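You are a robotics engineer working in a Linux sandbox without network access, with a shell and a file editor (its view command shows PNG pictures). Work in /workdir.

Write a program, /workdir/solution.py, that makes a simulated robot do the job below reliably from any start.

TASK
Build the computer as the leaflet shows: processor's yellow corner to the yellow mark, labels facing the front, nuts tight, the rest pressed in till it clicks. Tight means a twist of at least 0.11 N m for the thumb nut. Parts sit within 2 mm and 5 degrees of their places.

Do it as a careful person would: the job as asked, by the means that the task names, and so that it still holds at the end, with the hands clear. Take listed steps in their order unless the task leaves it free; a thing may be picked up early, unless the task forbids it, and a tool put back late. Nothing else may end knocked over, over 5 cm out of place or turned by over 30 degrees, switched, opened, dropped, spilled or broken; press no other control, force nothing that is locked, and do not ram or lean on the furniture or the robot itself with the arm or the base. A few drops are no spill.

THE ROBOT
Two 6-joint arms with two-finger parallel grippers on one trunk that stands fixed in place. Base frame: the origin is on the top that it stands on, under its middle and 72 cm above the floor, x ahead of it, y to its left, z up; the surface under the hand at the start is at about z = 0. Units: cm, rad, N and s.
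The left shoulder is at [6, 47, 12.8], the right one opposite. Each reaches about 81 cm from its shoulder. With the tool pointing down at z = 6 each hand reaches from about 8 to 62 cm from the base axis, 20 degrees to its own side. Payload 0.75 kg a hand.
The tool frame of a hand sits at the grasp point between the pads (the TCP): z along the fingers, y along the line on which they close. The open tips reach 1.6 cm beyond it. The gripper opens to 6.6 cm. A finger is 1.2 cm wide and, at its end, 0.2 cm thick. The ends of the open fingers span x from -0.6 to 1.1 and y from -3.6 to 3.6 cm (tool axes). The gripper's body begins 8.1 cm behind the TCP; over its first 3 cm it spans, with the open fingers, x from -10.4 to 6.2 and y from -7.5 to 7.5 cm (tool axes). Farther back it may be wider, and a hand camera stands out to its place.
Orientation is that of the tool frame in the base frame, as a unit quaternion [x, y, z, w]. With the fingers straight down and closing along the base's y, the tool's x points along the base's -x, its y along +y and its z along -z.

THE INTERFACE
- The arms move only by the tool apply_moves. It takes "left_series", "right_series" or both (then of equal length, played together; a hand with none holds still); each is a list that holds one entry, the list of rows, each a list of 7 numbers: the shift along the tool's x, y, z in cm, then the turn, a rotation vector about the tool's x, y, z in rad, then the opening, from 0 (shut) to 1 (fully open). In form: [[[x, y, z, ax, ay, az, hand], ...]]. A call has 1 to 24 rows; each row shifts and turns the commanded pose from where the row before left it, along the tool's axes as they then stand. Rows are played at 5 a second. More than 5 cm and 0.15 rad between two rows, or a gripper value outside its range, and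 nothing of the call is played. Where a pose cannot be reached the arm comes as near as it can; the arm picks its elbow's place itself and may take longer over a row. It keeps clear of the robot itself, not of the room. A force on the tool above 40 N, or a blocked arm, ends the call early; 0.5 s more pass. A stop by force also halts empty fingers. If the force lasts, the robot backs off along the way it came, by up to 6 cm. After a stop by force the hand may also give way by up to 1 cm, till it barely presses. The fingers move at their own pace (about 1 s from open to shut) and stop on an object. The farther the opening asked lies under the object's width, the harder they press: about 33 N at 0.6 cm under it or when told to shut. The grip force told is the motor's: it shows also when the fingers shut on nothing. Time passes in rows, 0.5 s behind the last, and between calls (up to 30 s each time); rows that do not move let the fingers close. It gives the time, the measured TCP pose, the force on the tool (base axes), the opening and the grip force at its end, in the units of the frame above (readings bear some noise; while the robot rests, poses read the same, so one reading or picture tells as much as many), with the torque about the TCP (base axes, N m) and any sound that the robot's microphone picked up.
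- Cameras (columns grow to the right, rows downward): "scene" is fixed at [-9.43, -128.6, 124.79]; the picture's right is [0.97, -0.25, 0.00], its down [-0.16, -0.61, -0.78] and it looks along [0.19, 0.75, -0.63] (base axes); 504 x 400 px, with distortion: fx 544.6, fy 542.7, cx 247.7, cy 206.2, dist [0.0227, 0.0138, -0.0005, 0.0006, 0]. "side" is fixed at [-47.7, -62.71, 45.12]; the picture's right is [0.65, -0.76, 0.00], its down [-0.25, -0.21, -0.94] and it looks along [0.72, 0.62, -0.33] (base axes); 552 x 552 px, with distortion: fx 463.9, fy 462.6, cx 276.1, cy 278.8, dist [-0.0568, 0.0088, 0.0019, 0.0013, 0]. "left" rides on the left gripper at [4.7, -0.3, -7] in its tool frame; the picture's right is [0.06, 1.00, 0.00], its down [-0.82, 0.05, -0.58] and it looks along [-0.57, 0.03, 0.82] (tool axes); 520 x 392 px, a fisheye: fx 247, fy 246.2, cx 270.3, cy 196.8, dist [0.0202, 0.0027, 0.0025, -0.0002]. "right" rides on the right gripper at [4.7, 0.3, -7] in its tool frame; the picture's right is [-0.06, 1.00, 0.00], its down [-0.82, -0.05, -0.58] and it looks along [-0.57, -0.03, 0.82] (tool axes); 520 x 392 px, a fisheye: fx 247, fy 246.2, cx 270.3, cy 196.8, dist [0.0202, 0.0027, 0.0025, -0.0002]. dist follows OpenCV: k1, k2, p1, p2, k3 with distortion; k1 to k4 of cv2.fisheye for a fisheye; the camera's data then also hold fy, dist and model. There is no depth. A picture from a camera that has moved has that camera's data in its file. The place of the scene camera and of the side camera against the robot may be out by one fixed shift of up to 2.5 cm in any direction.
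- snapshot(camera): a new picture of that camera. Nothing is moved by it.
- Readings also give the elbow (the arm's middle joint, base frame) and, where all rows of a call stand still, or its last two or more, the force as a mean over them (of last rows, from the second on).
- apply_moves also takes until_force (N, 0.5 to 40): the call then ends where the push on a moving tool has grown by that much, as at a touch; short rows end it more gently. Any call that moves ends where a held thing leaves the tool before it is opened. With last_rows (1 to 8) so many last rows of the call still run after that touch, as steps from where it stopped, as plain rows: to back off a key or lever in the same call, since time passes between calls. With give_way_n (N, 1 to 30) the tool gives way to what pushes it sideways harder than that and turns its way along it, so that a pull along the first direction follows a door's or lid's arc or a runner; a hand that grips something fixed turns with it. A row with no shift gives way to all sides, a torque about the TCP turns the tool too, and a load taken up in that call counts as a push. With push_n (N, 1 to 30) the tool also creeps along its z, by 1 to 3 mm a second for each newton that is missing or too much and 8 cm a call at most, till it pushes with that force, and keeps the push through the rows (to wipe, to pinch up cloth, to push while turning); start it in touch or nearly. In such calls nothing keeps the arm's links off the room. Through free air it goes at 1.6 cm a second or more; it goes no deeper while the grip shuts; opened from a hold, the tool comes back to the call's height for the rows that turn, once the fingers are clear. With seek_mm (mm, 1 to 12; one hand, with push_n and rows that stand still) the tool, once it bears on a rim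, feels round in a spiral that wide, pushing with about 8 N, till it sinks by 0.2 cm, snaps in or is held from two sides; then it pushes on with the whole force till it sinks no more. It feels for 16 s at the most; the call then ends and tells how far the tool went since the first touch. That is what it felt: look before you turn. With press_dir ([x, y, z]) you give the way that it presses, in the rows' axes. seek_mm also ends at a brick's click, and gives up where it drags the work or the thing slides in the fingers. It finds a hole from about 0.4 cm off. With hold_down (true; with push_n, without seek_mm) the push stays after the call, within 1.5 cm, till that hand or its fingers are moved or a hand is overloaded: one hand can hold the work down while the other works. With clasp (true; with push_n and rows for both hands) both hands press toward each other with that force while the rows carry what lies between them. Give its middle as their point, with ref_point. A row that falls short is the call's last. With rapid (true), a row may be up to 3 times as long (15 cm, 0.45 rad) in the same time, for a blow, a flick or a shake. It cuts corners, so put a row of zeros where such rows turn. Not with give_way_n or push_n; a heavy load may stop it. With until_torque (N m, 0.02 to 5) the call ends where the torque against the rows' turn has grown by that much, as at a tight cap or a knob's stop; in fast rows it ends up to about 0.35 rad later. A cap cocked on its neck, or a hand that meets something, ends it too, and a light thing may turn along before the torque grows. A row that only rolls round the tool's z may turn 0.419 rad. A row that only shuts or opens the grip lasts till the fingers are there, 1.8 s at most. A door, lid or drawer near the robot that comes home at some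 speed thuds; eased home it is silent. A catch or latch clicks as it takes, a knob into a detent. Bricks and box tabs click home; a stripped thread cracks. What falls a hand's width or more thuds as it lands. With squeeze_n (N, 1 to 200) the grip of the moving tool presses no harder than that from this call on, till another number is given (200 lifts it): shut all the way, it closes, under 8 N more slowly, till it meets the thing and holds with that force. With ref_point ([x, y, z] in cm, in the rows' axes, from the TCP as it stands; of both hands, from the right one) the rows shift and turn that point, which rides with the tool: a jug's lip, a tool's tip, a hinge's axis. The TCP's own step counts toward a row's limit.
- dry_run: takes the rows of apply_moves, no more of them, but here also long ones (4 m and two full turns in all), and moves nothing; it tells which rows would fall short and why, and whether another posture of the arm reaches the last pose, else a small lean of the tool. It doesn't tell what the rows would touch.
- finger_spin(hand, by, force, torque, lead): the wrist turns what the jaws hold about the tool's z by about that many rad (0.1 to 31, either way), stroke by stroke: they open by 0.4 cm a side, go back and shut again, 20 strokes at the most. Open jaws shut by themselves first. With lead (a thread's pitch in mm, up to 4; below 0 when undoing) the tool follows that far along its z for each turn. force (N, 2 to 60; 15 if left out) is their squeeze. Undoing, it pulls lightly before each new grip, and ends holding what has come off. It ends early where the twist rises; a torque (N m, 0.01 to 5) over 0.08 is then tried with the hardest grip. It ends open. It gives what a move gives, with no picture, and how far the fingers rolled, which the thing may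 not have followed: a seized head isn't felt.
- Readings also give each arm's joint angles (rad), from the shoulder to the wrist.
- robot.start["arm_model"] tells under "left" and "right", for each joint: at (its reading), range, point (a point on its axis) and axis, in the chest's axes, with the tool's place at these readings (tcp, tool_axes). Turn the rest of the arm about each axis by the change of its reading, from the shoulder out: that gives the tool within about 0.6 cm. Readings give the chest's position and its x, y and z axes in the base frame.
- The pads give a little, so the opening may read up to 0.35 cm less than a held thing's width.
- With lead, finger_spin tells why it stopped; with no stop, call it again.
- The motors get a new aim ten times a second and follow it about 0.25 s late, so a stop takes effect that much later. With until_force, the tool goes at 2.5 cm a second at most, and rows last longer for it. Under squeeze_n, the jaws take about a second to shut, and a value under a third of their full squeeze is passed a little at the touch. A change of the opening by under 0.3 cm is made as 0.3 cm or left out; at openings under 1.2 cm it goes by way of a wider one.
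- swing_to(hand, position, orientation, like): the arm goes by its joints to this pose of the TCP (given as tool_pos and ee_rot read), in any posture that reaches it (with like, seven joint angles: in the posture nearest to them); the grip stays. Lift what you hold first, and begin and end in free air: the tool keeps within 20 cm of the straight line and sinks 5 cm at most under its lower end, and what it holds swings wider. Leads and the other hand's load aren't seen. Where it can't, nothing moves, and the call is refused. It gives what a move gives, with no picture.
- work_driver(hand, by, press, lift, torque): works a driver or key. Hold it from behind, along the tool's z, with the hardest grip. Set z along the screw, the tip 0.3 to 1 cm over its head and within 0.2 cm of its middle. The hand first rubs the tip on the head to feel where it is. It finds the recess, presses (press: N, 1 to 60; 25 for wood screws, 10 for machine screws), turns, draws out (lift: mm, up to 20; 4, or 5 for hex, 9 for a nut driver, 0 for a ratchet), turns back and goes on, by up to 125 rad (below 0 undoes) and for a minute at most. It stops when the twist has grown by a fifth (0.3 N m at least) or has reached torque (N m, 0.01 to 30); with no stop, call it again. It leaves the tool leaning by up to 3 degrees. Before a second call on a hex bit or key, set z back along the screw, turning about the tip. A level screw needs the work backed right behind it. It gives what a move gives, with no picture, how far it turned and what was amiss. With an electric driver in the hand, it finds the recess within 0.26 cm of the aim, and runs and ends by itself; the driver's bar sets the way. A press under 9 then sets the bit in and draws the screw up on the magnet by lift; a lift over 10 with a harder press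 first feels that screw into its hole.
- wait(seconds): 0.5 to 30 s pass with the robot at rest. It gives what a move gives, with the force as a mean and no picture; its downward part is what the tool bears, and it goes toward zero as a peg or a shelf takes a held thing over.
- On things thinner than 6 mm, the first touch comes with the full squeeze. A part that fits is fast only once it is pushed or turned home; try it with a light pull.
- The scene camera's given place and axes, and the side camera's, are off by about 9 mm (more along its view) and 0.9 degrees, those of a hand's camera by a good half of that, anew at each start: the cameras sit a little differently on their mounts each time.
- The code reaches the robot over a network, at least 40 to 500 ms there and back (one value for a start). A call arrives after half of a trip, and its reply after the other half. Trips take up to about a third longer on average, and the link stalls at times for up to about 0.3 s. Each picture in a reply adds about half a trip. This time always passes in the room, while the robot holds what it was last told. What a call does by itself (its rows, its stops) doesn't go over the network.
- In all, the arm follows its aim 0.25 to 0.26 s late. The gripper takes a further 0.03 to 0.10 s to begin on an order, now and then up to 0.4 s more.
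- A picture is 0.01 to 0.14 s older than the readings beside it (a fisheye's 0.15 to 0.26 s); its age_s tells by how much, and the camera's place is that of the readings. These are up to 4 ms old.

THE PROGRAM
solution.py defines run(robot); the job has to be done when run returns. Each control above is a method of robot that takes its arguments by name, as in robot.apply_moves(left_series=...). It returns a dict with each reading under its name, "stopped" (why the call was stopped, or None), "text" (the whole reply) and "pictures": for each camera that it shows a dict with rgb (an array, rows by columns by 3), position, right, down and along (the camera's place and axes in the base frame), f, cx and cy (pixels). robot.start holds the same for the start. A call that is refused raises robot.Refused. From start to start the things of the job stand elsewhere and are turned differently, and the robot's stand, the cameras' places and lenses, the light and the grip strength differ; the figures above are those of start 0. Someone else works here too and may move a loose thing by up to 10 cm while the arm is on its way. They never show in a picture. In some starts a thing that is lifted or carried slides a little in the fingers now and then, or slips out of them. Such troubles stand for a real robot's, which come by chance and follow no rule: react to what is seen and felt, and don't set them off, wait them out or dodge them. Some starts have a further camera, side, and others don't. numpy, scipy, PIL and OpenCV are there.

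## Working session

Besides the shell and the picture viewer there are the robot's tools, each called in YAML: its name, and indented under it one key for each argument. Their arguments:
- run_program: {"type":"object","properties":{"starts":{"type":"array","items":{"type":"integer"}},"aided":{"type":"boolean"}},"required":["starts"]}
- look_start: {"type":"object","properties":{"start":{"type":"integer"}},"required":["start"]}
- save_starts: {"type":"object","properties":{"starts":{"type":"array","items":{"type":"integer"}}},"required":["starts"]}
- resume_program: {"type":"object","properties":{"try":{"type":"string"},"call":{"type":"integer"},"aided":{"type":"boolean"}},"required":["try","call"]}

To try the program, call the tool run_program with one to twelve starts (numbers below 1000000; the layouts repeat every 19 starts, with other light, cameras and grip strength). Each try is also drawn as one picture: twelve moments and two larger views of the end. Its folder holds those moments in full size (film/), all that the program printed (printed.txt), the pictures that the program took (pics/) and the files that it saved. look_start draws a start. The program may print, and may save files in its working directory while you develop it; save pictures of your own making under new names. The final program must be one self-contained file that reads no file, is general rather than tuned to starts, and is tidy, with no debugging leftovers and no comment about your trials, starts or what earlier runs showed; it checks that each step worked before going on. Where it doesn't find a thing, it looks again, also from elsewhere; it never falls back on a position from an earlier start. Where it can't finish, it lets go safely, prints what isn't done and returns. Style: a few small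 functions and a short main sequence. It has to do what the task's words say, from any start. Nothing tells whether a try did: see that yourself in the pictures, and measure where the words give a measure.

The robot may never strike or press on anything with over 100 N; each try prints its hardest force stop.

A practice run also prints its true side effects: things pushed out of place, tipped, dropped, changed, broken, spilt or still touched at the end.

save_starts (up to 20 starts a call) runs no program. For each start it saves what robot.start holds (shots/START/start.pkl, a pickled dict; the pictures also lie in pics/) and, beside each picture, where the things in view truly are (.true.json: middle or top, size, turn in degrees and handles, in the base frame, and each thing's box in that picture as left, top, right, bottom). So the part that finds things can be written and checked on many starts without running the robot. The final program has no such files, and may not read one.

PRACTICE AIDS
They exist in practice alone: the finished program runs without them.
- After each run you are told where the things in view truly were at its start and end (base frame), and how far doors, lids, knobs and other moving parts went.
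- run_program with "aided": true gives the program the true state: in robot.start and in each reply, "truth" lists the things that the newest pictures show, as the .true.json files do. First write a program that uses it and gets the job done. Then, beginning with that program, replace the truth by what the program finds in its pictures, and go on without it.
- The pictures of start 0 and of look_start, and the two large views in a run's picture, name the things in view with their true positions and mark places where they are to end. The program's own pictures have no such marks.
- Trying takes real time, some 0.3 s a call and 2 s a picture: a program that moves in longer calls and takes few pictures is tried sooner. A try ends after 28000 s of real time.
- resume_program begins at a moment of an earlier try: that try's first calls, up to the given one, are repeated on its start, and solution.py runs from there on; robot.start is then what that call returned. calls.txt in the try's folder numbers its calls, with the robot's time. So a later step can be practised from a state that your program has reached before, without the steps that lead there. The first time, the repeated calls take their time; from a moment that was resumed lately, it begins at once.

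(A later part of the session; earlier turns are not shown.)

```bash
cd /workdir; cat src/model.py src/world.py src/survey.py src/space.py dev/ex.py dev/hook.py dev/ck.py dev/build.py src/head.txt
```

```text
from vision import *

# The board's frame lies on the table under its middle, x away from the robot. A part's frame lies
# under its foot and is turned as the board's when the part is built in.
PCB = 2.06
STUDS = [(x, y) for y in (-4.0, 5.4) for x in (4.8, -1.2)]
BOARD = Shape(box("black", -10, 10, -15.5, 15.5, 0.4, PCB - 1.2), *[solid.moved(shift(z=PCB)) for solid in (
    box("board", -9.5, 9.5, -6.0, 15.0, -0.16, 0),
    block("black", 1.8, 0.7, 4.48, 4.52, 0, 0.35), block("gold", 1.8, 0.7, 3.35, 3.35, 0.3, 0.36),
    *[block("black", 1.8, y, 4.48, 0.35, 0.3, 0.5) for y in (-1.385, 2.785)],
    prism("yellow", [(-0.05, 4.04), (-1.52, 4.04), (-1.52, 2.56)], 0, 0.02),
    block("black", -2.88, 7.13, 1.4, 2.0, 0, 0.19), block("white", -2.2, -5.39, 3.6, 1.04, 0, 1.2),
    disc("black", -6.59, 12.74, 2.45, 0, 0.38), disc("white", -8.0, 9.73, 1.72, 0, 0.45), disc("unknown", -8.0, 9.73, 1.25, 0, 0.46),
    block("black", 3.22, 9.84, 9.16, 0.8, 0, 1.06), block("black", 6.42, 13.74, 4.05, 0.8, 0, 1.06),
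    *[block("black", x, 1.11, 0.7, 14.0, 0, 0.55) for x in (-5.6, -7.8)],
    *[block("white", x, y, 0.57, 0.33, 0.6, 1.43) for x in (-5.6, -7.8) for y in (-5.82, 8.04)],
    *[block("black", x, -11.0, 1.66, 8.0, -1.2, 1.78) for x in (-4, 4)],
    *[block("black", 5.72, 4.5 - 1.25 * i, 0.6, 0.8, 0, 0.32) for i in range(7)],
    *[disc("metal", 6.62, 4.5 - 1.25 * i, 0.66, 0, 0.8) for i in range(7)],
    *[block("metal", 8.62, y, 2.0, wide, 0, top) for y, wide, top in
      ((6.11, 1.8, 2.82), (3.8, 1.6, 1.62), (1.4, 1.6, 2.62), (-1.8, 3.2, 1.4), (-4.6, 1.6, 3.01))],
    *[disc("metal", x, y, wide, 0, top) for x, y in STUDS for wide, top in ((0.88, 1.13), (0.5, 2.2))])])

PROCESSOR = Shape(block("green", 0, 0, 3.75, 3.75, 0, 0.11), block("grey", 0, 0, 2.92, 2.92, 0.11, 0.41),
                  prism("yellow", [(-1.44, 1.44), (-0.35, 1.44), (-1.44, 0.35)], 0.4, 0.42))
COIN = Shape(disc("metal", 0, 0, 2.0, 0, 0.3), disc("grey", 0, 0, 2.0, 0.2, 0.31))
BEEPER = Shape(disc("black", 0, 0, 1.2, 0, 1.19), disc("grey", 0, 0, 0.26, 1.1, 1.21))
NUT = Shape(disc("chrome", 0, 0, 0.9, 0, 2.6), disc("black", 0, 0, 1.77, 2.61, 3.99))
SINK = Shape(block("metal", 0, 0, 3.0, 3.0, 0, 0.4), block("metal", 0, 0, 5.62, 7.55, 0.4, 3.02),
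             *[block("black", 0, y, 7.65, 1.38, 0.44, 0.64) for y in (-4.74, 4.74)],
             *[block("black", x, 0, 0.24, 5.64, 3.02, 3.42) for x in (-2.7, 2.7)],
             *[block("black", 0, y, 5.64, 0.24, 3.02, 3.42) for y in (-2.7, 2.7)])
FAN = Shape(prism("black", [(a * x, b * y) for a, b in ((2.48, 2.25), (2.25, 2.48)) for x in (1, -1) for y in (1, -1)], 0, 1.5),
            disc("blades", 0, 0, 4.6, 1.4, 1.51), disc("orange", 0, 0, 1.7, 1.4, 1.52))
MEMORY = Shape(block("board", 0, 0, 0.13, 13.36, 0.52, 3.13), block("gold", 0, 0, 0.14, 13.36, 0, 0.52),
               block("red", 0, 0, 0.57, 12.64, 0.55, 3.42), box("white", -0.3, 0, 1.42, 5.32, 1.27, 2.92))
GRAPHICS = Shape(box("black", -7.3, 7.21, -0.08, 0.08, 0.78, 6.42), box("gold", -3.08, 5.43, -0.08, 0.08, 0.02, 0.78),
                 box("blue", -5.87, 5.04, 0.08, 1.5, 1.35, 6.17), box("metal", 7.21, 7.3, -0.15, 1.53, 0.92, 7.03),
                 disc("black", -0.8, -3.75, 4.2, 1.4, 1.53).moved(turn(0, -90)), box("metal", 5.9, 7.21, 0.08, 0.7, 1.8, 5.0))
NETWORK = Shape(box("green", -3.55, 3.45, -0.08, 0.08, 0.76, 5.58), box("gold", -1.07, 2.33, -0.08, 0.08, 0.03, 0.76),
                box("metal", 3.45, 3.54, -0.15, 1.53, 0.93, 6.22), box("metal", 1.35, 3.45, 0.08, 1.43, 2.8, 4.4),
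                box("black", -1.5, 0.25, 0.08, 0.25, 1.45, 3.2))
DRIVE = Shape(block("black", 0, 0, 0.7, 7, 0, 10), box("white", -0.37, 0, -2.82, 2.82, 3.39, 7.6), box("blue", -0.37, 0, -2.82, 2.82, 7.6, 9.46))
TRAY = Shape(block("pink", 0, 0, 21.5, 21, 0, 0.6), *[block("pink", x, -6, 1.6, 7.9, 0.6, 2.6) for x in (2.5, 7.1)],
             *[disc("metal", -1.5, y, 0.4, 0.6, 1.2) for y in (8.5, 5, 1.5, -2)],
             block("pink", -7.5, 6.5, 2, 2, 0.6, 1.3), block("pink", -7.6, 1.7, 1.2, 1.2, 0.6, 1.3))
RACK = Shape(block("pink", 0, 0, 21.5, 21, 0, 0.6), *[block("pink", 0, y, 2.8, 1.65, 0.6, 2.5) for y in (-7.25, -2.75)],
             *[block("pink", 0, y, 2.8, 1.2, 0.6, 2.5) for y in (1.75, 6.75)])
DESK = Shape(box("table", -38.8, 41.2, -60, 60, -3, 0), box("backdrop", -60, 44, 60.5, 75, -3, 90), box("backdrop", 42, 55, -90, 75, -3, 90))
LEAFLET = Shape(*[solid.moved(turn(1, 30)) for solid in (box("white", 0, 0.2, -21.1, 21.1, 0, 30), box("backdrop", -0.02, 0.1, -20, 20, 1.2, 28.5))],
                prism("unknown", [(1.5, -22), (1.5, 22), (20, -22), (20, 22)], 0, 2))
STAND = Shape(*[prism("black", [(6 + 11.2 * np.cos(a), y + 11.2 * np.sin(a)) for a in np.radians(np.arange(22.5, 360, 45))], 0, 0.6) for y in (47, -47)],
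              *[disc("unknown", 6, y, 16, 0, 17) for y in (47, -47)],
              *[box("unknown", -15, 0, y - 6, y + 6, 0, 9) for y in (47, -47)],
              disc("unknown", 0, 0, 12, 0, 14), box("unknown", -15, 3, -3.5, 3.5, 0, 90))
from model import *
from arm import *


# ---------------------------------------------------------------- the robot's own shape

def finger(sign):
    def section(z, x0, x1, y0, y1):
        return [(x, sign * y, z) for x in (x0, x1) for y in (y0, y1)]
    middle, knuckle = section(-2.5, -1.665, 1.645, 0.42, 2.01), section(-4.6, -2.9, 3.0, 0.55, 2.85)
    return Shape(Solid("black", section(1.61, -0.155, 0.84, 0, 0.15) + middle), Solid("unknown", middle + knuckle),
                 Solid("unknown", knuckle + section(-7.6, -2.9, 2.9, 0.55, 2.85)))


FINGERS = {sign: finger(sign) for sign in (1, -1)}
HAND = Shape(box("unknown", -2.5, 2.5, -7.5, 7.5, -12.5, -7.6), box("unknown", -10.5, -2.5, -2.4, 2.4, -14, -8.1),
             box("unknown", 3.5, 6.3, -1.3, 1.3, -10.5, -7.05), box("unknown", -3.5, 3.5, -3.5, 3.5, -23, -13))
LINK = Shape(box("unknown", -3, 33, -3.3, 3.3, -3.3, 3.3))


def hand_shapes(tool, width):
    return [(FINGERS[sign], tool @ shift(y=sign * width / 2)) for sign in (1, -1)] + [(HAND, tool)]


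def limbs(arm, q, width, tool):
    """Shapes and poses of an arm's fingers, hand and links."""
    _, points, axes = arm.frames(q)
    out = hand_shapes(tool, width)
    for i in (1, 2):
        along = unit(points[i + 1] - points[i])
        out.append((LINK, pose(np.c_[along, axes[i], np.cross(along, axes[i])], points[i])))
    return out


class Finger:
    def __init__(self, side, sign):
        self.side, self.sign, self.shape = side, sign, FINGERS[sign]

    def place(self, shot):
        stance = shot.stances[self.side]
        tool, links = stance.tool()
        return tool @ shift(y=self.sign * stance.width / 2), links


# ---------------------------------------------------------------- things

class Body:
    """A thing that lies in the base frame, or in the tool frame of the arm that holds it."""

    def __init__(self, name, shape):
        self.name, self.shape, self.base, self.holder = name, shape, None, None

    def put(self, at, *spread, holder=None, pivot=None):
        self.base, self.holder, self.error = at, holder, Guess(*spread)
        self.pivot = shift(*(at[:3, 3] if pivot is None else pivot))

    @property
    def at(self):
        return self.pivot @ from_twist(self.error.value) @ inv(self.pivot) @ self.base

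    def place(self, shot):
        frame, links = shot.stances[self.holder.side].tool() if self.holder else (np.eye(4), [])
        return frame @ self.at, links + [(self.error, adjoint(frame @ self.pivot))]


def staged(shot, bodies):
    """All that is known to be in the room at the time of a shot."""
    placed = [(body.shape, body.place(shot)[0]) for body in bodies if body.base is not None]
    for stance in shot.stances.values():
        placed += limbs(stance.arm, stance.read + stance.arm.offset.value, stance.width, stance.tool()[0])
    return placed


def stance_errors(shots):
    return [stance.error for shot in shots for stance in shot.stances.values()]


def fit(shots, bodies, measured, guesses, reaches=(8, 5, 3, 2), spacing=lambda body: 3):
    """Adjusts the guesses until the outlines of the measured bodies match the shots; gives these outlines."""
    for reach in reaches:
        outlines = []
        for shot in shots:
            placed = staged(shot, bodies)
            outlines += [Outline(shot, body, placed, spacing(body)) for body in measured]
        outlines = [outline for outline in outlines if len(outline.marks)]
        for _ in range(2):
            solve(outlines, list(dict.fromkeys(guesses)), reach)
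    return outlines


def hits(outlines, body=None):
    """For each expected edge point, whether it was found in its place."""
    return np.concatenate([np.abs(outline.found) < 1.2 for outline in outlines if body in (None, outline.body)] + [[False]])
from cell import *


# ---------------------------------------------------------------- calibrating on the board and surveying the table

def furnish(cell, board):
    cell.desk.put(board, 1e-3)


def known(cell, but=()):
    return [body for body in cell.bodies if body.base is not None and body is not cell.haze and body not in but]


def sight_board(cell, shot):
    """Finds the board in a shot of an arm not yet calibrated; gives its pose as that camera has it, or None."""
    evidence = [(Evidence(shot, [(DESK, shift(34, 0, -5))] + staged(shot, [])), 30)]
    x, y, yaw = np.mgrid[20:46:1.5, -16:21:1.5, -0.3:0.31:0.1].reshape(3, -1)
    at = climb(evidence, BOARD, pose(rot(2, yaw), np.c_[x, y, 0 * x]), 1.0, 0.05)
    total, area = support(evidence, BOARD, at[None])
    return at if total > 2 * area > 300 else None


def align(cell, shot, at):
    """Corrects a shot's stance by the board, which it seems to see at the given pose."""
    stance = shot.stances[shot.side]
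    tool, spread = stance.tool()[0], stance.error.spread
    stance.error.value, stance.error.spread = to_twist(inv(tool) @ cell.board.at @ inv(at) @ tool), Guess(5, 0.2).spread
    found = hits(fit([shot], known(cell), [cell.board], [stance.error], (16, 11, 7, 4, 3), lambda body: 5))
    stance.error.spread = spread
    return found.mean() > 0.55 and len(found) > 150


def calibrate(cell, shots, marks, reaches=(4, 3)):
    """Fits both arms' offsets and the marks' poses to the shots."""
    guesses = [guess for arm in cell.arms for guess in (arm.offset, arm.footing, arm.mount_error)]
    measured = marks + [finger for arm in cell.arms for finger in cell.fingers[arm]]
    return fit(shots, known(cell), measured, guesses + [body.error for body in marks] + stance_errors(shots), reaches, lambda body: 6)


def board_shots(cell, arm, shots):
    """Looks at the board from poses that differ in every joint, calibrating as it goes."""
    cell.clear_away(cell.other(arm))
    used = []
    for attempt in range(14):
        centre = cell.board.at if used or cell.board.base is not None else shift(31, 2) @ shift(*RANDOM.normal(size=2) * 2 * attempt)
        choices = cell.viewpoints(arm, carry(centre, [(0, 3, 2)]), *((17, 28) if used else (30, 34)), None, lowest=35 if used else 55)
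        points = carry(centre, BOARD.skin[0][BOARD.skin[1][:, 2] > 0])
        share = np.array([cell.in_sight(arm, q, points, [])[0].mean() for q in choices])
        fresh = np.abs((choices[:, None] - (used or [arm.joints])) * (3, 2, 2, 1.5, 1.5, 0.8)).sum(-1).min(1)
        shot = cell.look_from(arm, cell.reachable(arm, choices, np.minimum(share, 0.7) * 12 + (fresh if used else -0.2 * fresh)))
        at = cell.board.at if len(used) > 1 else sight_board(cell, shot)
        if at is not None and cell.board.base is None:
            cell.board.put(shift(*at[:2, 3]) @ turn(2, heading(at)), 5, 5, 0.03, 0.001, 0.001, 0.2)
            furnish(cell, cell.board.at)
        if at is not None and align(cell, shot, at):
            used.append(arm.joints)
            shots.append(shot)
            calibrate(cell, shots, [cell.board], (4,))
            furnish(cell, cell.board.at)
        elif not shots:
            cell.board.base = None
        if len(used) == 5:
            return
    raise Trouble("the board was not found")


def table_shots(cell, arm, region, count, near=24, far=32):
    """Pictures that between them show the points of a region, from more than one side if they can."""
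    placed = cell.lying([cell.haze]) + cell.figure(cell.other(arm))
    choices = cell.viewpoints(arm, region, near, far, None, 110, 50)
    worth = []
    for q in choices:
        seen, sight = cell.in_sight(arm, q, region, placed)
        worth.append(seen * np.clip((50 - np.linalg.norm(sight, axis=1)) / 15, 0, 1) * (unit(sight)[:, 2] < -0.5))
    worth, have, shots = np.array(worth), np.zeros(len(region)), []
    for _ in range(count):
        merits = (0.4 ** have - 0.4 ** (have + worth)).sum(1)
        shots.append(cell.look_from(arm, cell.reachable(arm, choices, merits * (1 - 0.04 * np.abs(choices - arm.joints).max(1)))))
        have += worth[np.abs(choices - arm.joints).sum(1).argmin()]
    return shots


def half_table(arm):
    region = np.stack(np.meshgrid(np.arange(3, 66, 4.0), np.arange(-2, 57, 4.0) * np.sign(arm.root[1]), 1.5), -1).reshape(-1, 3)
    return region[np.linalg.norm((region - arm.root)[:, :2], axis=1) > 12]
from search import *


# ---------------------------------------------------------------- free space

class Ground:
    """The height of everything in the room, as it is and widened by several radii."""
    CELL, CORNER, SIZE, RADII = 0.15, np.array([-16.0, -76.0]), (660, 1010), (0, 0.15, 0.3, 0.6, 1.05, 1.8, 3.0)

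    def __init__(self, placed):
        self.maps = [np.zeros(self.SIZE, np.float32)]
        for shape, at in placed:
            for solid in shape.solids:
                self.paint(carry(at, solid.points), solid.planes @ inv(at))
        for grow in np.round(np.diff(self.RADII) / self.CELL).astype(int):
            self.maps.append(cv2.dilate(self.maps[-1], cv2.getStructuringElement(cv2.MORPH_ELLIPSE, (2 * grow + 1,) * 2)))
        self.maps = np.stack(self.maps, -1)

    def paint(self, points, planes):
        cells = np.round((points[:, :2] - self.CORNER) / self.CELL).astype(np.int32)
        low, high = cells.min(0).clip(0), np.minimum(cells.max(0) + 1, self.SIZE)
        if np.all(high > low) and points[:, 2].max() > 0:
            mask = cv2.fillConvexPoly(np.zeros(high - low, np.uint8), cv2.convexHull((cells - low)[:, ::-1].astype(np.int32)), 1)
            x, y = np.ogrid[low[0]:high[0], low[1]:high[1]]
            top = np.full(mask.shape, points[:, 2].max())
            for a, b, c, d in planes[planes[:, 2] > 0.4]:
                top = np.minimum(top, -(a * (x * self.CELL + self.CORNER[0]) + b * (y * self.CELL + self.CORNER[1]) + d) / c)
            self.maps[0][x, y] = np.maximum(self.maps[0][x, y], top * mask)

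    def heights(self, points):
        cells = np.round((points[..., :2] - self.CORNER) / self.CELL).astype(int).clip(0, np.array(self.SIZE) - 1)
        return self.maps[cells[..., 0], cells[..., 1]]

    def height(self, points):
        return self.heights(points)[..., 0]

    def room(self, points):
        """About how far points are from things, with height counting threefold; below 0 inside."""
        above = (points[..., 2:].astype(np.float32) - self.heights(points)) * 3
        side = np.hypot(np.float32((0,) + self.RADII[:-1]), above.clip(0)).min(-1).clip(None, self.RADII[-1])
        return np.where(above[..., 0] < 0, above[..., 0] / 3, side)


FINGER_POINTS = np.r_[Shape(FINGERS[1].solids[0]).frame_points(0.6), Shape(*FINGERS[1].solids[1:]).frame_points(2.4)]
HAND_POINTS = np.r_[FINGER_POINTS, FINGER_POINTS * (1, -1, 1), HAND.frame_points(3.2)]
HAND_SIDES = np.outer(np.r_[np.repeat((0.5, -0.5), len(FINGER_POINTS)), np.zeros(len(HAND_POINTS) - 2 * len(FINGER_POINTS))], Y)
HAND_PADS = np.clip(0.13 * (0.6 - HAND_POINTS[:, 2]), 0, 1.3)
TIP = np.array([0.34, 0, 1.6])


def hand_points(tools, width):
    return (HAND_POINTS + np.multiply.outer(width, HAND_SIDES)) @ np.swapaxes(tools[..., :3, :3], -1, -2) + tools[..., None, :3, 3]


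def outside(placed, points):
    """How far points are outside all of some (shape, pose) pairs, at least."""
    return np.min([shape.depth(carry(inv(at), points).astype(np.float32)).min(-1) for shape, at in placed], 0)
from hook import *
from work import *
import ck,traceback,re,builtins
np.set_printoptions(linewidth=250,suppress=True,precision=2)
PLAIN=re.compile(r'^(t:|left|right|chest|stops so)')
def extra(text): return ' '.join(l[:400] for l in text.split('\n') if l and not PLAIN.match(l))
CUR=[0];COUNT={}
def MARK(cell,tag):
    name=f'{tag}{CUR[0]}';COUNT[name]=COUNT.get(name,0)+1;name+='abcdefghijklmnopqrstuvwxyz'[COUNT[name]-1].replace('a','')
    note(f'@{name} {len(cell.robot.log)+cell.robot.base}');ck.save(cell,name,last=getattr(cell,'last',None),part=cell.parts[CUR[0]])
builtins.MARK=MARK
def begin(robot,path=None,base=0):
    r=Spy(robot);r.base=base
    if path: 
        cell,more=ck.restore('/workdir/runs/'+path+'.ck',r)
        was=[a.read for a in cell.arms]
        for a in cell.arms: a.take(robot.start);a.clicked=a.lost=False
        for p in cell.parts: p.__dict__={**dict(proofs=[],tried=[],presses=0),**p.__dict__}
        print('replay off',[np.abs(a.read-q).max().round(3) for a,q in zip(cell.arms,was)])
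    else: cell=Cell(r);more={}
    return r,cell,more
def go(robot,path=None,base=0,ks=range(15),first=None):
    r,cell,more=begin(robot,path,base);t=time.time()
    try:
        if not path: print('unseen',[p.name for p in survey(cell)]);ck.save(cell,'survey')
        if first: first(r,cell,more)
        for k in ks:
            CUR[0]=k
            try: install(cell,cell.parts[k]);MARK(cell,'in')
            except Trouble as e:
                print('FAILED',k,e);MARK(cell,'end');retire(cell)
                if k in(2,3): break
        retire(cell)
    except Exception: traceback.print_exc(limit=-3,file=sys.stdout);MARK(cell,'end')
    finally: r.save();print('real',round(time.time()-t))
import pickle, sys, time, os
sys.path.insert(0,'/workdir/src'); sys.path.insert(0,'/workdir/dev')
class Spy:
    """robot wrapper that logs all calls (development only)"""
    def __init__(s,robot): s._r=robot; s.start=robot.start; s.Refused=robot.Refused; s.log=[]; s.last=robot.start; s.shots=[]; s.tag=''; s.base=0
    def __getattr__(s,name):
        def f(**k):
            r=getattr(s._r,name)(**k)
            lean={a:b for a,b in r.items() if a!='pictures'}
            if 't' in r: s.last=lean
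            s.log.append((name,k,lean))
            for c,p in r.get('pictures',{}).items(): s.shots.append(dict(pic=p,side=c,tag=s.tag,read=s.last,truth=r.get('truth'),call=len(s.log)))
            return r
        return f
    def save(s): pickle.dump(dict(log=s.log,shots=s.shots,start=s.start),open('data.pkl','wb'))
"""checkpoints of the Cell for resumed tries (development only)"""
from hook import *
import model,world,parts,cell as cellmod,io,numpy as np
def named():
    d={}
    for m in(model,world,cellmod,parts):
        for k,v in vars(m).items():
            if type(v).__name__=='Shape': d[k]=v
    for k,v in parts.KINDS.items(): d['K'+k]=v
    for k,v in world.FINGERS.items(): d['F%d'%k]=v
    return d
def save(cell,name,**more):
    ids={id(v):k for k,v in named().items()};ids[id(cell.robot)]='robot';m=cell.mapped;cell.mapped=None,None;last=cell.__dict__.pop('last',None)
    class P(pickle.Pickler):
        def persistent_id(s,o): return ids.get(id(o))
    P(open(name+'.ck','wb')).dump((cell,more));cell.mapped=m;cell.last=last
    n=getattr(cell.robot,'log',None)
    if n is not None: open('ck.txt','a').write(f'{name} {len(n)+cell.robot.base}\n')
def restore(path,robot):
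    d=named();d['robot']=robot
    class U(pickle.Unpickler):
        def persistent_load(s,k): return d[k]
    cell,more=U(open(path,'rb')).load()
    for p,n in zip(cell.parts,parts.kit(cell.tray,cell.rack)): p.seat,p.home=n.seat,n.home
    return cell,more
import re,sys
order='geo solid vision model arm world search space parts cell survey finder plan work'.split()
head=open('/workdir/src/head.txt').read();body=[]
for f in order:
    L=[l for l in open(f'/workdir/src/{f}.py').read().split('\n') if not l.endswith('# dbg') and not re.match(r'(from \S+ )?import ',l)]
    body.append('\n'.join(L).strip('\n'))
s=head+'\n'+'\n\n\n'.join(body)+'\n';s=re.sub(r'\n{4,}','\n\n\n',s)
open(sys.argv[1] if len(sys.argv)>1 else '/workdir/solution.py','w').write(s);print(s.count('\n'),'lines')
"""Builds the computer that the leaflet shows, with two arms and their hand cameras.

The arms are calibrated on the mainboard, and all things are found by matching their shapes to the pictures.
Each part is then taken, passed on or set upright where its grasp requires that, lined up over its socket
while the other hand's camera watches, and pressed or screwed home. A step that fails is tried anew.
"""
import contextlib
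import functools
import itertools

import cv2
import numpy as np
from scipy.spatial import ConvexHull
from scipy.spatial.transform import Rotation
```

```bash
cd /workdir; cat src/geo.py src/solid.py src/vision.py src/search.py; cat dev/sub.py dev/t11.py dev/v8.py dev/v10.py; nproc; free -g
```

```text
import contextlib
import functools
import itertools

import cv2
import numpy as np
from scipy.spatial.transform import Rotation

X, Y, Z = np.eye(3)
note = lambda *a, **k: print(*a, **k, file=open('log.txt', 'a'))  # dbg


# ---------------------------------------------------------------- poses (4 x 4 matrices, cm)

def pose(rot=np.eye(3), at=(0, 0, 0)):
    rot, at = np.asarray(rot, float), np.asarray(at, float)
    out = np.zeros(np.broadcast_shapes(rot.shape[:-2], at.shape[:-1]) + (4, 4))
    out[..., :3, :3], out[..., :3, 3], out[..., 3, 3] = rot, at, 1
    return out


def shift(x=0.0, y=0.0, z=0.0):
    return pose(at=(x, y, z))


def rot(axis, angle):
    """Rotation matrices about the coordinate axis 0, 1 or 2."""
    c, s, i, j = np.cos(angle), np.sin(angle), (axis + 1) % 3, (axis + 2) % 3
    out = np.zeros(np.shape(angle) + (3, 3))
    out[..., axis, axis], out[..., i, i], out[..., j, j], out[..., j, i], out[..., i, j] = 1, c, c, s, -s
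    return out


def turn(axis, degrees):
    return pose(rot(axis, np.radians(degrees)))


def inv(m):
    back = np.swapaxes(m[..., :3, :3], -1, -2)
    return pose(back, -(back @ m[..., :3, 3:])[..., 0])


def carry(m, points):
    return np.asarray(points, float) @ np.swapaxes(m[..., :3, :3], -1, -2) + (m[..., None, :3, 3] if m.ndim > 2 else m[:3, 3])


def from_twist(v):
    return pose(cv2.Rodrigues(np.asarray(v[3:6], float))[0], v[:3])


def to_twist(m):
    return np.r_[m[:3, 3], Rotation.from_matrix(m[:3, :3]).as_rotvec()]


def unit(v):
    return v / (np.linalg.norm(v, axis=-1, keepdims=True) + 1e-12)


def wrap(angle):
    return (angle + np.pi) % (2 * np.pi) - np.pi


def apart(a, b):
    """Distance (cm) and angle (degrees) between two poses."""
    v = to_twist(inv(a) @ b)
    return np.linalg.norm(v[:3]), np.degrees(np.linalg.norm(v[3:]))


def heading(m, axis=0):
    return np.degrees(np.arctan2(m[1, axis], m[0, axis]))


class Guess:
    """Six numbers under estimation, with their prior spreads (cm and rad)."""

    def __init__(self, *spread):
        self.value, self.spread = np.zeros(6), np.repeat(spread, 6 // len(spread)).astype(float)


def adjoint(m):
    """Turns a twist in the frame m into one in the base frame."""
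    out = np.kron(np.eye(2), m[:3, :3])
    out[:3, 3:] = np.cross(m[:3, 3], m[:3, :3].T).T
    return out


DOWN = turn(1, 180)
from geo import *
from scipy.spatial import ConvexHull


# ---------------------------------------------------------------- shapes, made of convex solids

# the looks of each material: its colour in the usual light, and the spread of its brightness and of its tint (log units)
MATERIALS = dict(
    unknown=[(110, 105, 100, 0.9, 0.35)], table=[(165, 126, 68, 0.15, 0.035), (115, 86, 46, 0.3, 0.05)],
    pink=[(178, 125, 132, 0.2, 0.035), (105, 71, 74, 0.3, 0.035)], board=[(46, 90, 56, 0.25, 0.09)], green=[(50, 108, 60, 0.3, 0.09)],
    black=[(38, 35, 31, 0.33, 0.05), (49, 35, 36, 0.22, 0.06), (70, 71, 69, 0.33, 0.035)], grey=[(160, 158, 150, 0.33, 0.035)],
    metal=[(97, 95, 90, 0.45, 0.04), (100, 88, 76, 0.55, 0.13)], white=[(226, 220, 203, 0.2, 0.035), (150, 142, 128, 0.4, 0.04)],
    red=[(108, 22, 19, 0.3, 0.14)], blue=[(52, 78, 125, 0.35, 0.15)], orange=[(175, 95, 45, 0.33, 0.1)],
    blades=[(150, 78, 35, 0.4, 0.11), (30, 24, 20, 0.35, 0.09)], gold=[(147, 112, 38, 0.28, 0.08)], yellow=[(225, 185, 43, 0.2, 0.12)],
    backdrop=[(110, 105, 100, 0.9, 0.35), (226, 220, 203, 0.2, 0.035)], chrome=[(97, 95, 90, 0.45, 0.04), (100, 88, 76, 0.55, 0.13), (50, 85, 58, 0.3, 0.1)])
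INDEX = {name: i for i, name in enumerate(MATERIALS)}


class Solid:
    def __init__(self, material, points):
        self.material, self.points = material, np.array(points, float)
        planes = ConvexHull(self.points).equations
        self.planes = planes[~np.tril(np.abs(planes[:, None] - planes).max(-1) < 1e-6, -1).any(1)]
        on = np.abs(self.points @ self.planes[:, :3].T + self.planes[:, 3]) < 1e-6
        self.edges = [(self.points[[i, j]], self.planes[on[i] & on[j], :3][:2])
                      for i, j in np.argwhere(np.triu(on @ on.T.astype(int) >= 2, 1))]

    def moved(self, m):
        return Solid(self.material, carry(m, self.points))


def box(material, x0, x1, y0, y1, z0, z1):
    return Solid(material, list(itertools.product((x0, x1), (y0, y1), (z0, z1))))


def block(material, x, y, long_x, long_y, z0, z1):
    return box(material, x - long_x / 2, x + long_x / 2, y - long_y / 2, y + long_y / 2, z0, z1)


def prism(material, corners, z0, z1):
    return Solid(material, [(x, y, z) for x, y in corners for z in (z0, z1)])


def disc(material, x, y, diameter, z0, z1):
    angles = np.arange(16) * np.pi / 8
    return prism(material, np.c_[np.cos(angles), np.sin(angles)] * diameter * 0.505 + (x, y), z0, z1)


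class Shape:
    """Solids that move as one, with points strewn along their edges."""

    def __init__(self, *solids):
        self.solids = solids
        self.materials = np.array([INDEX[s.material] for s in solids])
        self.corners = np.concatenate([s.points for s in solids])
        self.centres = np.array([s.points.mean(0) for s in solids])
        self.radii = np.array([np.linalg.norm(s.points - s.points.mean(0), axis=1).max() for s in solids])
        most = max(len(s.planes) for s in solids)
        self.planes = np.array([np.resize(s.planes, (most, 4)) for s in solids])
        self.low, self.high = self.corners.min(0), self.corners.max(0)
        self.middle = (self.low + self.high) / 2

    def depth(self, points):
        """How far the points lie outside each solid (at least); below 0 inside."""
        return (np.tensordot(points, self.planes[..., :3], (-1, -1)) + self.planes[..., 3]).max(-1)

    def cast(self, origin, rays):
        """Distance along unit rays to the first solid, and its number."""
        toward = self.centres - origin
        square = (toward ** 2).sum(1) - self.radii ** 2
        ray, solid = np.nonzero(rays @ toward.T > np.where(square > 0, np.sqrt(np.abs(square)), -np.inf))
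        slope = (self.planes[solid, :, :3] @ rays[ray, :, None])[..., 0] + 1e-12
        far = -(self.planes[..., :3] @ origin + self.planes[..., 3])[solid] / slope
        enter, leave = np.where(slope < 0, far, 0).max(1), np.where(slope > 0, far, np.inf).min(1)
        hit = np.flatnonzero((enter < leave) & (enter > 0))
        hit = hit[np.argsort(-enter[hit])]
        distance, number = np.full(len(rays), np.inf), np.zeros(len(rays), int)
        distance[ray[hit]], number[ray[hit]] = enter[hit], solid[hit]
        return distance, number

    def marks(self):
        """Points along the edges: place, direction, both face normals, solid number and a rank for thinning."""
        rows, random = [np.zeros((0, 14))], np.random.default_rng(0)
        for number, solid in enumerate(self.solids):
            for (a, b), normals in solid.edges if solid.material not in ("unknown", "backdrop") else ():
                length = np.linalg.norm(b - a)
                count = int(min(length / 0.12 + 1, 150))
                rows.append(np.c_[a + np.outer(np.arange(0.5, count) / count, b - a),
                                  np.tile([*unit(b - a), *normals.ravel(), number], (count, 1)),
                                  (np.arange(count) * 0.618 + random.random()) % 1 * count / length])
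        return np.concatenate(rows)

    def skin(self):
        """Points spread evenly over the open surface: places, normals times area, materials."""
        hulls = [ConvexHull(solid.points) for solid in self.solids]
        corners = np.concatenate([hull.points[hull.simplices] for hull in hulls])
        normals = np.concatenate([hull.equations[:, :3] for hull in hulls])
        materials = np.repeat(self.materials, [len(hull.simplices) for hull in hulls])
        areas = np.linalg.norm(np.cross(corners[:, 1] - corners[:, 0], corners[:, 2] - corners[:, 0]), axis=1) / 2
        weights = areas / np.sqrt(np.bincount(materials, areas)[materials])
        count = 420
        face = np.searchsorted(np.cumsum(weights) / weights.sum(), np.arange(0.5, count) / count)
        mix = np.outer(np.arange(count), (0.7549, 0.5698)) % 1
        mix = np.where(mix.sum(1, keepdims=True) > 1, 1 - mix, mix)
        points = (np.c_[mix, 1 - mix.sum(1)][..., None] * corners[face]).sum(1)
        free = self.depth(points + np.multiply.outer((0.004, 0.3, 0.7, 1.1), normals[face])).min((0, 2)) > 0
        share = areas[face] / weights[face] * weights.sum() / count
        return points[free], (normals[face] * share[:, None])[free], materials[face][free]

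    def hull_points(self):
        return self.frame_points(np.clip((self.high - self.low).max() / 8, 0.5, 1.2))

    def frame_points(self, step):
        """Points along all edges, about step apart."""
        points = np.concatenate([np.linspace(a, b, int(np.linalg.norm(b - a) / step) + 2) for s in self.solids for (a, b), _ in s.edges])
        return points[np.unique(np.round(points / step * 1.6), axis=0, return_index=True)[1]]
from solid import *


# ---------------------------------------------------------------- pictures

def tone(rgb):
    """Log brightness and two tints."""
    return np.log(np.asarray(rgb, np.float32) + 15) @ np.float32([[1 / 3, 1, -0.5], [1 / 3, -1, -0.5], [1 / 3, 0, 1]])


LOOKS = np.float32([np.resize(looks, (3, 5)) for looks in MATERIALS.values()])
TONES, SPREADS = tone(LOOKS[..., :3]), LOOKS[..., [3, 4, 4]]
WIDTHS = np.log(SPREADS / SPREADS[0]).sum(-1) + np.log(np.float32([[len(looks)] for looks in MATERIALS.values()]))
WIDTHS[INDEX["table"], 1] += 2


def misfit(tones, material):
    """How unlikely the tones are for a material (negative log likelihood)."""
    off = (((tones[..., None, :] - TONES[material]) / SPREADS[material]) ** 2).sum(-1)
    return (3 * np.log1p(off / 5) + WIDTHS[material]).min(-1)


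CONTRAST = ~np.eye(len(INDEX), dtype=bool) & (np.arange(len(INDEX)) > 0)
for one, two in (("black", "metal"), ("black", "blades"), ("grey", "metal"), ("orange", "blades"), ("board", "green"),
                 *[("chrome", other) for other in ("black", "metal", "grey", "board")]):
    CONTRAST[INDEX[one], INDEX[two]] = CONTRAST[INDEX[two], INDEX[one]] = False


class Stance:
    """An arm at the moment of a picture, with the small error that its calibration leaves."""

    def __init__(self, arm, q=None):
        self.arm, self.error = arm, Guess(0.06, 0.003)
        self.read, self.width = (arm.read, arm.width) if q is None else (q - arm.offset.value, 6.6)

    def tool(self):
        """The tool's pose, and how each guess moves it."""
        tool, points, axes = self.arm.frames(self.read + self.arm.offset.value)
        links = [(self.arm.offset, np.r_[np.cross(points, axes).T, axes.T]),
                 (self.arm.footing, np.eye(6)), (self.error, adjoint(tool))]
        return tool @ from_twist(self.error.value), links


class Shot:
    """A picture from a hand's camera, taken or only thought of."""

    def __init__(self, side, stances):
        self.side, self.stances, self.lens = side, stances, stances[side].arm.lens

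    def expose(self, picture):
        """Takes in the picture, with the table's colour as the white balance."""
        arm, sample = self.stances[self.side].arm, picture["rgb"][::6, ::6].reshape(-1, 3)
        for tolerance in (0.25, 0.12):
            table = np.linalg.norm((tone(sample * arm.gain) - TONES[INDEX["table"], 0])[:, 1:], axis=1) < tolerance
            if table.mean() > 0.1:
                arm.gain = np.sqrt(arm.gain * LOOKS[INDEX["table"], 0, :3] / np.median(sample[table], 0)).astype(np.float32)
        self.rgb, self.glare = picture["rgb"] * arm.gain, picture["rgb"].min(-1) > 240
        return self

    def camera(self):
        arm = self.stances[self.side].arm
        tool, links = self.stances[self.side].tool()
        camera = tool @ arm.mount @ from_twist(arm.mount_error.value)
        return camera, links + [(arm.mount_error, adjoint(camera))]


def trace(placed, origin, rays):
    """Distance to, and material of, what the rays meet first among (shape, pose) pairs."""
    distance, material = np.full(len(rays), np.inf), np.full(len(rays), INDEX["backdrop"])
    for shape, at in placed:
        far, solid = shape.cast((origin - at[:3, 3]) @ at[:3, :3], rays @ at[:3, :3])
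        nearer = far < distance
        distance[nearer], material[nearer] = far[nearer], shape.materials[solid[nearer]]
    return distance, material


# ---------------------------------------------------------------- fitting shapes to their outlines in pictures

class Outline:
    """The points of a body's edges that a shot should show as a change of material."""

    def __init__(self, shot, body, placed, spacing):
        self.shot, self.body = shot, body
        shape, camera, at = body.shape, shot.camera()[0], body.place(shot)[0]
        marks, eye = shape.marks, (camera[:3, 3] - at[:3, 3]) @ at[:3, :3]
        sight = marks[:, :3] - eye
        pixel = np.linalg.norm(sight, axis=1) / shot.lens.focus
        keep = (sight * marks[:, 6:9]).sum(1) * (sight * marks[:, 9:12]).sum(1) < 0
        keep &= marks[:, 13] * spacing * pixel < np.linalg.norm(np.cross(unit(sight), marks[:, 3:6]), axis=1)
        marks = marks[keep]
        self.marks = marks[shot.lens.inside(shot.lens.project(carry(inv(camera) @ at, marks[:, :3])))]
        points, across = self.in_camera()
        far = np.linalg.norm(points, axis=1)
        rays = unit(unit(points) + np.array([-1.6, -0.05, 1.6])[:, None, None] * across / shot.lens.focus)
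        distance, material = (a.reshape(3, -1) for a in trace(placed, camera[:3, 3], rays.reshape(-1, 3) @ camera[:3, :3].T))
        own = shape.materials[self.marks[:, 12].astype(int)]
        keep = (distance[1] > far - 0.12) & (distance[2] > far - 0.3) & (material[0] == own) & CONTRAST[own, material[2]]
        self.marks, self.inner, self.outer = self.marks[keep], own[keep], material[2, keep]

    def in_camera(self):
        """The points, and the directions that lead out of the solid across the line of sight."""
        m = inv(self.shot.camera()[0]) @ self.body.place(self.shot)[0]
        points = carry(m, self.marks[:, :3])
        across = unit(np.cross(points, self.marks[:, 3:6] @ m[:3, :3].T))
        centres = carry(m, self.body.shape.centres[self.marks[:, 12].astype(int)])
        return points, across * -np.sign((across * centres).sum(1, keepdims=True))

    def slopes(self, about=0):
        """By how many pixels a twist of the body moves each point across its edge."""
        (points, across), camera = self.in_camera(), self.shot.camera()[0]
        push = across @ camera[:3, :3].T * self.shot.lens.focus / np.linalg.norm(points, axis=1, keepdims=True)
        return np.c_[push, np.cross(carry(camera, points) - about, push)]

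    def measure(self, reach):
        """Pixels from each point to its edge in the picture (nan: none)."""
        points, across = self.in_camera()
        steps = np.arange(-reach - 2, reach + 3)
        pixels = self.shot.lens.project(unit(points)[:, None] + across[:, None] * steps[:, None] / self.shot.lens.focus)
        rgb = cv2.remap(self.shot.rgb, pixels, None, cv2.INTER_LINEAR, borderMode=cv2.BORDER_REPLICATE)
        slope = np.linalg.norm(rgb[:, 2:] - rgb[:, :-2], axis=-1)
        tones = tone(rgb)
        inner, outer = misfit(tones, self.inner[:, None]), misfit(tones, self.outer[:, None])
        before, here, after = slope[:, :-2], slope[:, 1:-1], slope[:, 2:]
        turn_over = (inner - outer)[:, 4:] - (inner - outer)[:, :-4]
        merit = np.log(here + 1) - 0.35 * (inner[:, :-4] + outer[:, 4:]) - 1.5 * (steps[2:-2] / reach) ** 2
        merit[(here < before) | (here < after) | (here < 14) | (turn_over < 1.5) | (inner[:, :-4] + outer[:, 4:] > 5)] = -np.inf
        best = np.arange(len(points)), merit.argmax(1)
        found = steps[2:-2][best[1]] + 0.5 * (after - before)[best] / ((2 * here - before - after)[best] + 1e-6)
        self.found = np.where(np.isfinite(merit[best]), found, np.nan)
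        return self.found


def solve(outlines, guesses, reach):
    """One robust Gauss-Newton step of the guesses."""
    slots = {guess: slice(6 * i, 6 * i + 6) for i, guess in enumerate(guesses)}
    prior = np.concatenate([guess.spread for guess in guesses]) ** -2.0
    values, step, terms = np.concatenate([guess.value for guess in guesses]), np.zeros(len(prior)), []
    for outline in outlines:
        found, slopes = outline.measure(reach), outline.slopes()
        chain = np.zeros((6, len(prior)))
        for sign, (_, links) in ((1, outline.body.place(outline.shot)), (-1, outline.shot.camera())):
            for guess, twists in links:
                if guess in slots:
                    chain[:, slots[guess]] += sign * twists
        terms.append((found[np.isfinite(found)], slopes[np.isfinite(found)], chain))
    for scale in np.array([0.5, 0.35, 0.25, 0.2]) * reach:
        normal, pull = np.diag(prior), -prior * values
        for found, slopes, chain in terms:
            weight = 1 / (1 + ((found - slopes @ (chain @ step)) / scale) ** 2) ** 2 / (1 + scale ** 2)
            normal += chain.T @ (slopes.T * weight @ slopes) @ chain
            pull += chain.T @ (slopes.T @ (weight * found))
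        step = np.linalg.solve(normal, pull)
    for guess in guesses:
        guess.value = guess.value + step[slots[guess]]
from world import *


# ---------------------------------------------------------------- finding a shape by its colours

CUBE = pose(Rotation.create_group("O").as_matrix())
RANDOM = np.random.default_rng(1)


class Evidence:
    """How much better each material explains each pixel of a shot than the things already known do."""

    def __init__(self, shot, placed):
        self.shot, self.camera = shot, shot.camera()[0]
        tones = tone(cv2.resize(shot.rgb, None, fx=0.5, fy=0.5, interpolation=cv2.INTER_AREA))
        pixels = np.stack(np.mgrid[:tones.shape[0], :tones.shape[1]][::-1], -1) * 2 + 0.5
        self.rays = shot.lens.rays(pixels).reshape(-1, 3) @ self.camera[:3, :3].T
        self.misfits = np.stack([misfit(tones, m) for m in INDEX.values()])
        self.misfits = np.minimum(self.misfits, self.misfits[0] + 0.5) * ~shot.glare[::2, ::2]
        self.distance, self.material = np.where(shot.lens.inside(pixels), np.inf, -1), np.zeros(pixels.shape[:2], int)
        self.add(placed)

    def add(self, placed):
        distance, material = (a.reshape(self.distance.shape) for a in trace(placed, self.camera[:3, 3], self.rays))
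        self.material = np.where(distance < self.distance, material, self.material)
        self.distance = np.minimum(distance, self.distance)
        known = self.misfits.copy()
        known[[INDEX["unknown"], INDEX["backdrop"]]] = self.misfits.min(0)
        around = [np.roll(self.material, step, (0, 1)) for step in ((0, 0), (1, 1), (-1, 1), (1, -1), (-1, -1))]
        self.gains = np.clip(np.take_along_axis(known, np.array(around), 0).min(0) - self.misfits, -1.7, 3)

    def at(self, points):
        """Row and column of points (camera frame), and whether nothing known hides them."""
        column, row = np.moveaxis(self.shot.lens.project(points) / 2 + 0.25, -1, 0).astype(int)
        row, column = row.clip(0, self.distance.shape[0] - 1), column.clip(0, self.distance.shape[1] - 1)
        return row, column, np.sqrt(np.einsum("...i,...i", points, points)) < self.distance[row, column] + 0.4


def support(evidence, shape, poses):
    """For each pose, the evidence summed over the surface in view, and that surface (cm2 at the views' ranges)."""
    points, normals, materials = shape.skin
    total = area = np.zeros(len(poses))
    for view, far in evidence:
        m = inv(view.camera) @ poses
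        there = carry(m, points).astype(np.float32)
        row, column, seen = view.at(there)
        facing = (inv(m)[:, :3, 3] @ normals.T - (points * normals).sum(1)).clip(0) * seen * far ** 2 * np.einsum("...i,...i", there, there) ** -1.5
        total, area = total + (facing * view.gains[materials, row, column]).sum(1), area + facing.sum(1)
    return total, area


def jiggled(shape, poses, move, twist):
    """Random poses near the given ones; twist is a spread of angles, or one for each base axis."""
    size = np.exp(RANDOM.uniform(-1.5, 0.5, (2, len(poses), 1)))
    turns = Rotation.from_rotvec(RANDOM.normal(size=(len(poses), 3)) * twist * size[0]).as_matrix()
    middles = carry(poses, shape.middle[None])[:, 0] + RANDOM.normal(size=(len(poses), 3)) * (1, 1, 0.5) * move * size[1]
    return pose(turns @ poses[:, :3, :3], middles) @ shift(*-shape.middle)


def rested(shape, poses, ground):
    """The poses lowered or raised till they rest on the ground: mostly on the table or a mat, else on anything."""
    points = carry(poses, shape.hull_points)
    floor = np.minimum(ground.height(points), np.where(RANDOM.random((len(poses), 1)) < 0.7, 0.6, 9))
    return pose(at=np.outer((floor - points[..., 2]).max(1), Z)) @ poses


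def climb(evidence, shape, poses, move, twist, ground=None, rounds=9):
    """Improves the poses by random trials, dropping the weak ones; gives the best."""
    scores = support(evidence, shape, poses)[0]
    for done in np.linspace(0, 1, rounds):
        keep = np.argsort(-scores)[:int(20 - 17 * done)]
        trials = jiggled(shape, np.repeat(poses[keep], 120 // len(keep), 0), move * 0.25 ** done, np.multiply(twist, 0.25 ** done))
        trials = rested(shape, trials, ground) if ground else trials
        trials = np.concatenate([poses[keep, None], trials.reshape(len(keep), -1, 4, 4)], 1)
        scores = support(evidence, shape, trials.reshape(-1, 4, 4))[0].reshape(len(keep), -1)
        poses, scores = trials[np.arange(len(keep)), scores.argmax(1)], scores.max(1)
    return poses[scores.argmax()]


def seeing(evidence, point, count=4):
    """The nearest views in which a point is in sight, with their ranges."""
    found = []
    for view in evidence:
        there = carry(inv(view.camera), point + np.r_[np.eye(3), -np.eye(3)[:2]])
        found.append((view, np.linalg.norm(there.mean(0)), view.at(there)[2].mean()))
    return [(view, far) for view, far, share in sorted(found, key=lambda f: f[1] / (f[2] + 1e-6))[:count] if share]


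def seeds(evidence, shape, ground, count):
    """Places where the colours of a shape show and nothing known explains them."""
    step = float(np.clip(np.median(shape.high - shape.low) / 5, 0.3, 1.5))
    grid = np.stack(np.meshgrid(np.arange(-3, 70, step), np.arange(-58, 62, step), 0, indexing="ij"), -1)[:, :, 0]
    grid[..., 2] = ground.height(grid) + np.clip((shape.high - shape.low).min() / 2, 0.2, 1.5)
    materials, total, views = np.unique(shape.skin[2]), 0, 0.7
    share = np.bincount(shape.skin[2], np.linalg.norm(shape.skin[1], axis=1))[materials]
    for view in evidence:
        there = carry(inv(view.camera), grid.reshape(-1, 3)).reshape(grid.shape)
        row, column, seen = view.at(there)
        seen = seen * (np.linalg.norm(there, axis=-1) < 60) * (grid[..., 2] < 8)
        gains = view.gains[materials[share > 0.15 * share.sum()]].max(0)
        total, views = total + seen * gains[row, column].clip(-1), views + seen
    inner, outer = (cv2.GaussianBlur(total / views, (0, 0), np.median(shape.high - shape.low) / step * wide) for wide in (0.28, 0.9))
    heat, found = (inner - 0.7 * outer) * np.where(ground.height(grid) < 0.7, 1, 0.5) * (inner > -0.3), []
    while len(found) < count and heat.max() > 0.05:
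        found.append(grid[np.unravel_index(heat.argmax(), heat.shape)])
        heat[np.linalg.norm((grid - found[-1])[..., :2], axis=-1) < np.linalg.norm(shape.high - shape.low) * 0.5] = 0
    return found


def scattered(shape, point, ground, lies, count=500):
    """Random poses of a shape that rests about a point on one of the ways it may lie."""
    poses = pose(rot(2, RANDOM.uniform(0, 2 * np.pi, count))) @ lies[RANDOM.integers(len(lies), size=count)] @ shift(*-shape.middle)
    poses[:, :3, 3] += point + RANDOM.normal(size=(count, 3)) * np.linalg.norm(shape.high - shape.low) / 8
    return rested(shape, poses, ground)


def match(evidence, shape, poses, move, twist, ground=None):
    """The best pose that climbing from the given ones finds, and its score for a view."""
    evidence = seeing(evidence, np.median(carry(poses, shape.middle[None])[:, 0], 0))
    best = climb(evidence, shape, poses, move, twist, ground)
    if ground:
        size = shape.high - shape.low
        alike = CUBE[np.abs(np.abs(CUBE[:, :3, :3]) @ size - size).max(1) < 0.35 * size.max()]
        flips = best @ shift(*shape.middle) @ alike @ shift(*-shape.middle)
        best = climb(evidence, shape, np.concatenate([flips, rested(shape, flips, ground)]), move / 2, np.add(twist, 0.1) / 2)
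    return best, support(evidence, shape, best[None])[0][0] / (len(evidence) + 0.7)
def sub(f,a,b,n=1):
    s=open('/workdir/src/'+f).read(); assert a in s,(f,a); open('/workdir/src/'+f,'w').write(s.replace(a,b,n))
def cut(f,a,b,new):
    s=open('/workdir/src/'+f).read(); i=s.index(a); j=s.index(b,i) if b else len(s); open('/workdir/src/'+f,'w').write(s[:i]+new+s[j:])
from lab import *
np.set_printoptions(linewidth=250,suppress=True,precision=2)
D=pickle.load(open('/workdir/runs/'+sys.argv[1]+'/data.pkl','rb'));a,b=map(int,sys.argv[2:4]);s=sys.argv[4]
import re
for i in range(a,b):
    n,k,r=D['log'][i-1]
    if 't' not in r: continue
    rows=np.array(k.get(s+'_series',[[[0]*7]])[0])
    print(i,n[:5],len(rows),rows.sum(0)[:6],rows[-1,6].round(2),{a:b for a,b in k.items() if 'series' not in a},np.array(r[s+'_tool_pos']),np.array(r[s+'_joint angles'])[-1],np.array(r[s+'_contact_force']).round(0),r[s+'_wrist_torque'][2],r[s+'_grip_width'],(r['stopped'] or '')[:150])
from lab import *
D=pickle.load(open('/workdir/runs/'+sys.argv[1]+'/data.pkl','rb'));B=int(os.environ.get('B',0));a,b=map(int,sys.argv[2:4]);ims=[]
for s in D['shots']:
    if a<=s['call']+B<=b and (len(sys.argv)<5 or s['side']==sys.argv[4]):
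        im=np.ascontiguousarray((255*(s['pic']['rgb']/255.)**.7).astype(np.uint8)[::-1,::-1]);cv2.putText(im,f"{s['call']+B} {s['side']}",(2,14),0,.5,(255,255,0),1);ims.append(im)
print(len(ims));tile(ims[:6],3)
from lab import *
from work import *
import ck
run,k=sys.argv[1],int(sys.argv[2]);ims=[]
for n in sys.argv[3:]:
    cell,more=ck.restore(f'/workdir/runs/{run}/{n}.ck',None);part=cell.parts[k];
    print(n,part.at[:3,2].round(2),part.at[:3,3].round(2))
    for s in more['last'][0][:2]:
        cam=s.stances[s.side].tool()[0]@s.stances[s.side].arm.mount
        arm=s.stances[s.side].arm
        px=arm.lens.project(carry(inv(cam)@part.at,[part.shape.middle,(0,0,part.shape.high[2]+.3)]))
        im=s.rgb
        x,y=px[0].astype(int);H=22
        c=cv2.resize(np.pad(im,((H,H),(H,H),(0,0)))[y:y+2*H,x:x+2*H].astype(np.float32),None,fx=5,fy=5,interpolation=cv2.INTER_CUBIC)
        c=np.ascontiguousarray((255*(c.clip(0)/c.max())**.5).astype(np.uint8));cv2.circle(c,tuple(((px[1]-(x,y)+H+.5)*5).astype(int).tolist()),3,(255,0,0),-1);ims.append(c)
tile(ims,6)
2
               total        used        free      shared  buff/cache   available
Mem:               3           0           3           0           0           3
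Swap:              0           0           0
```

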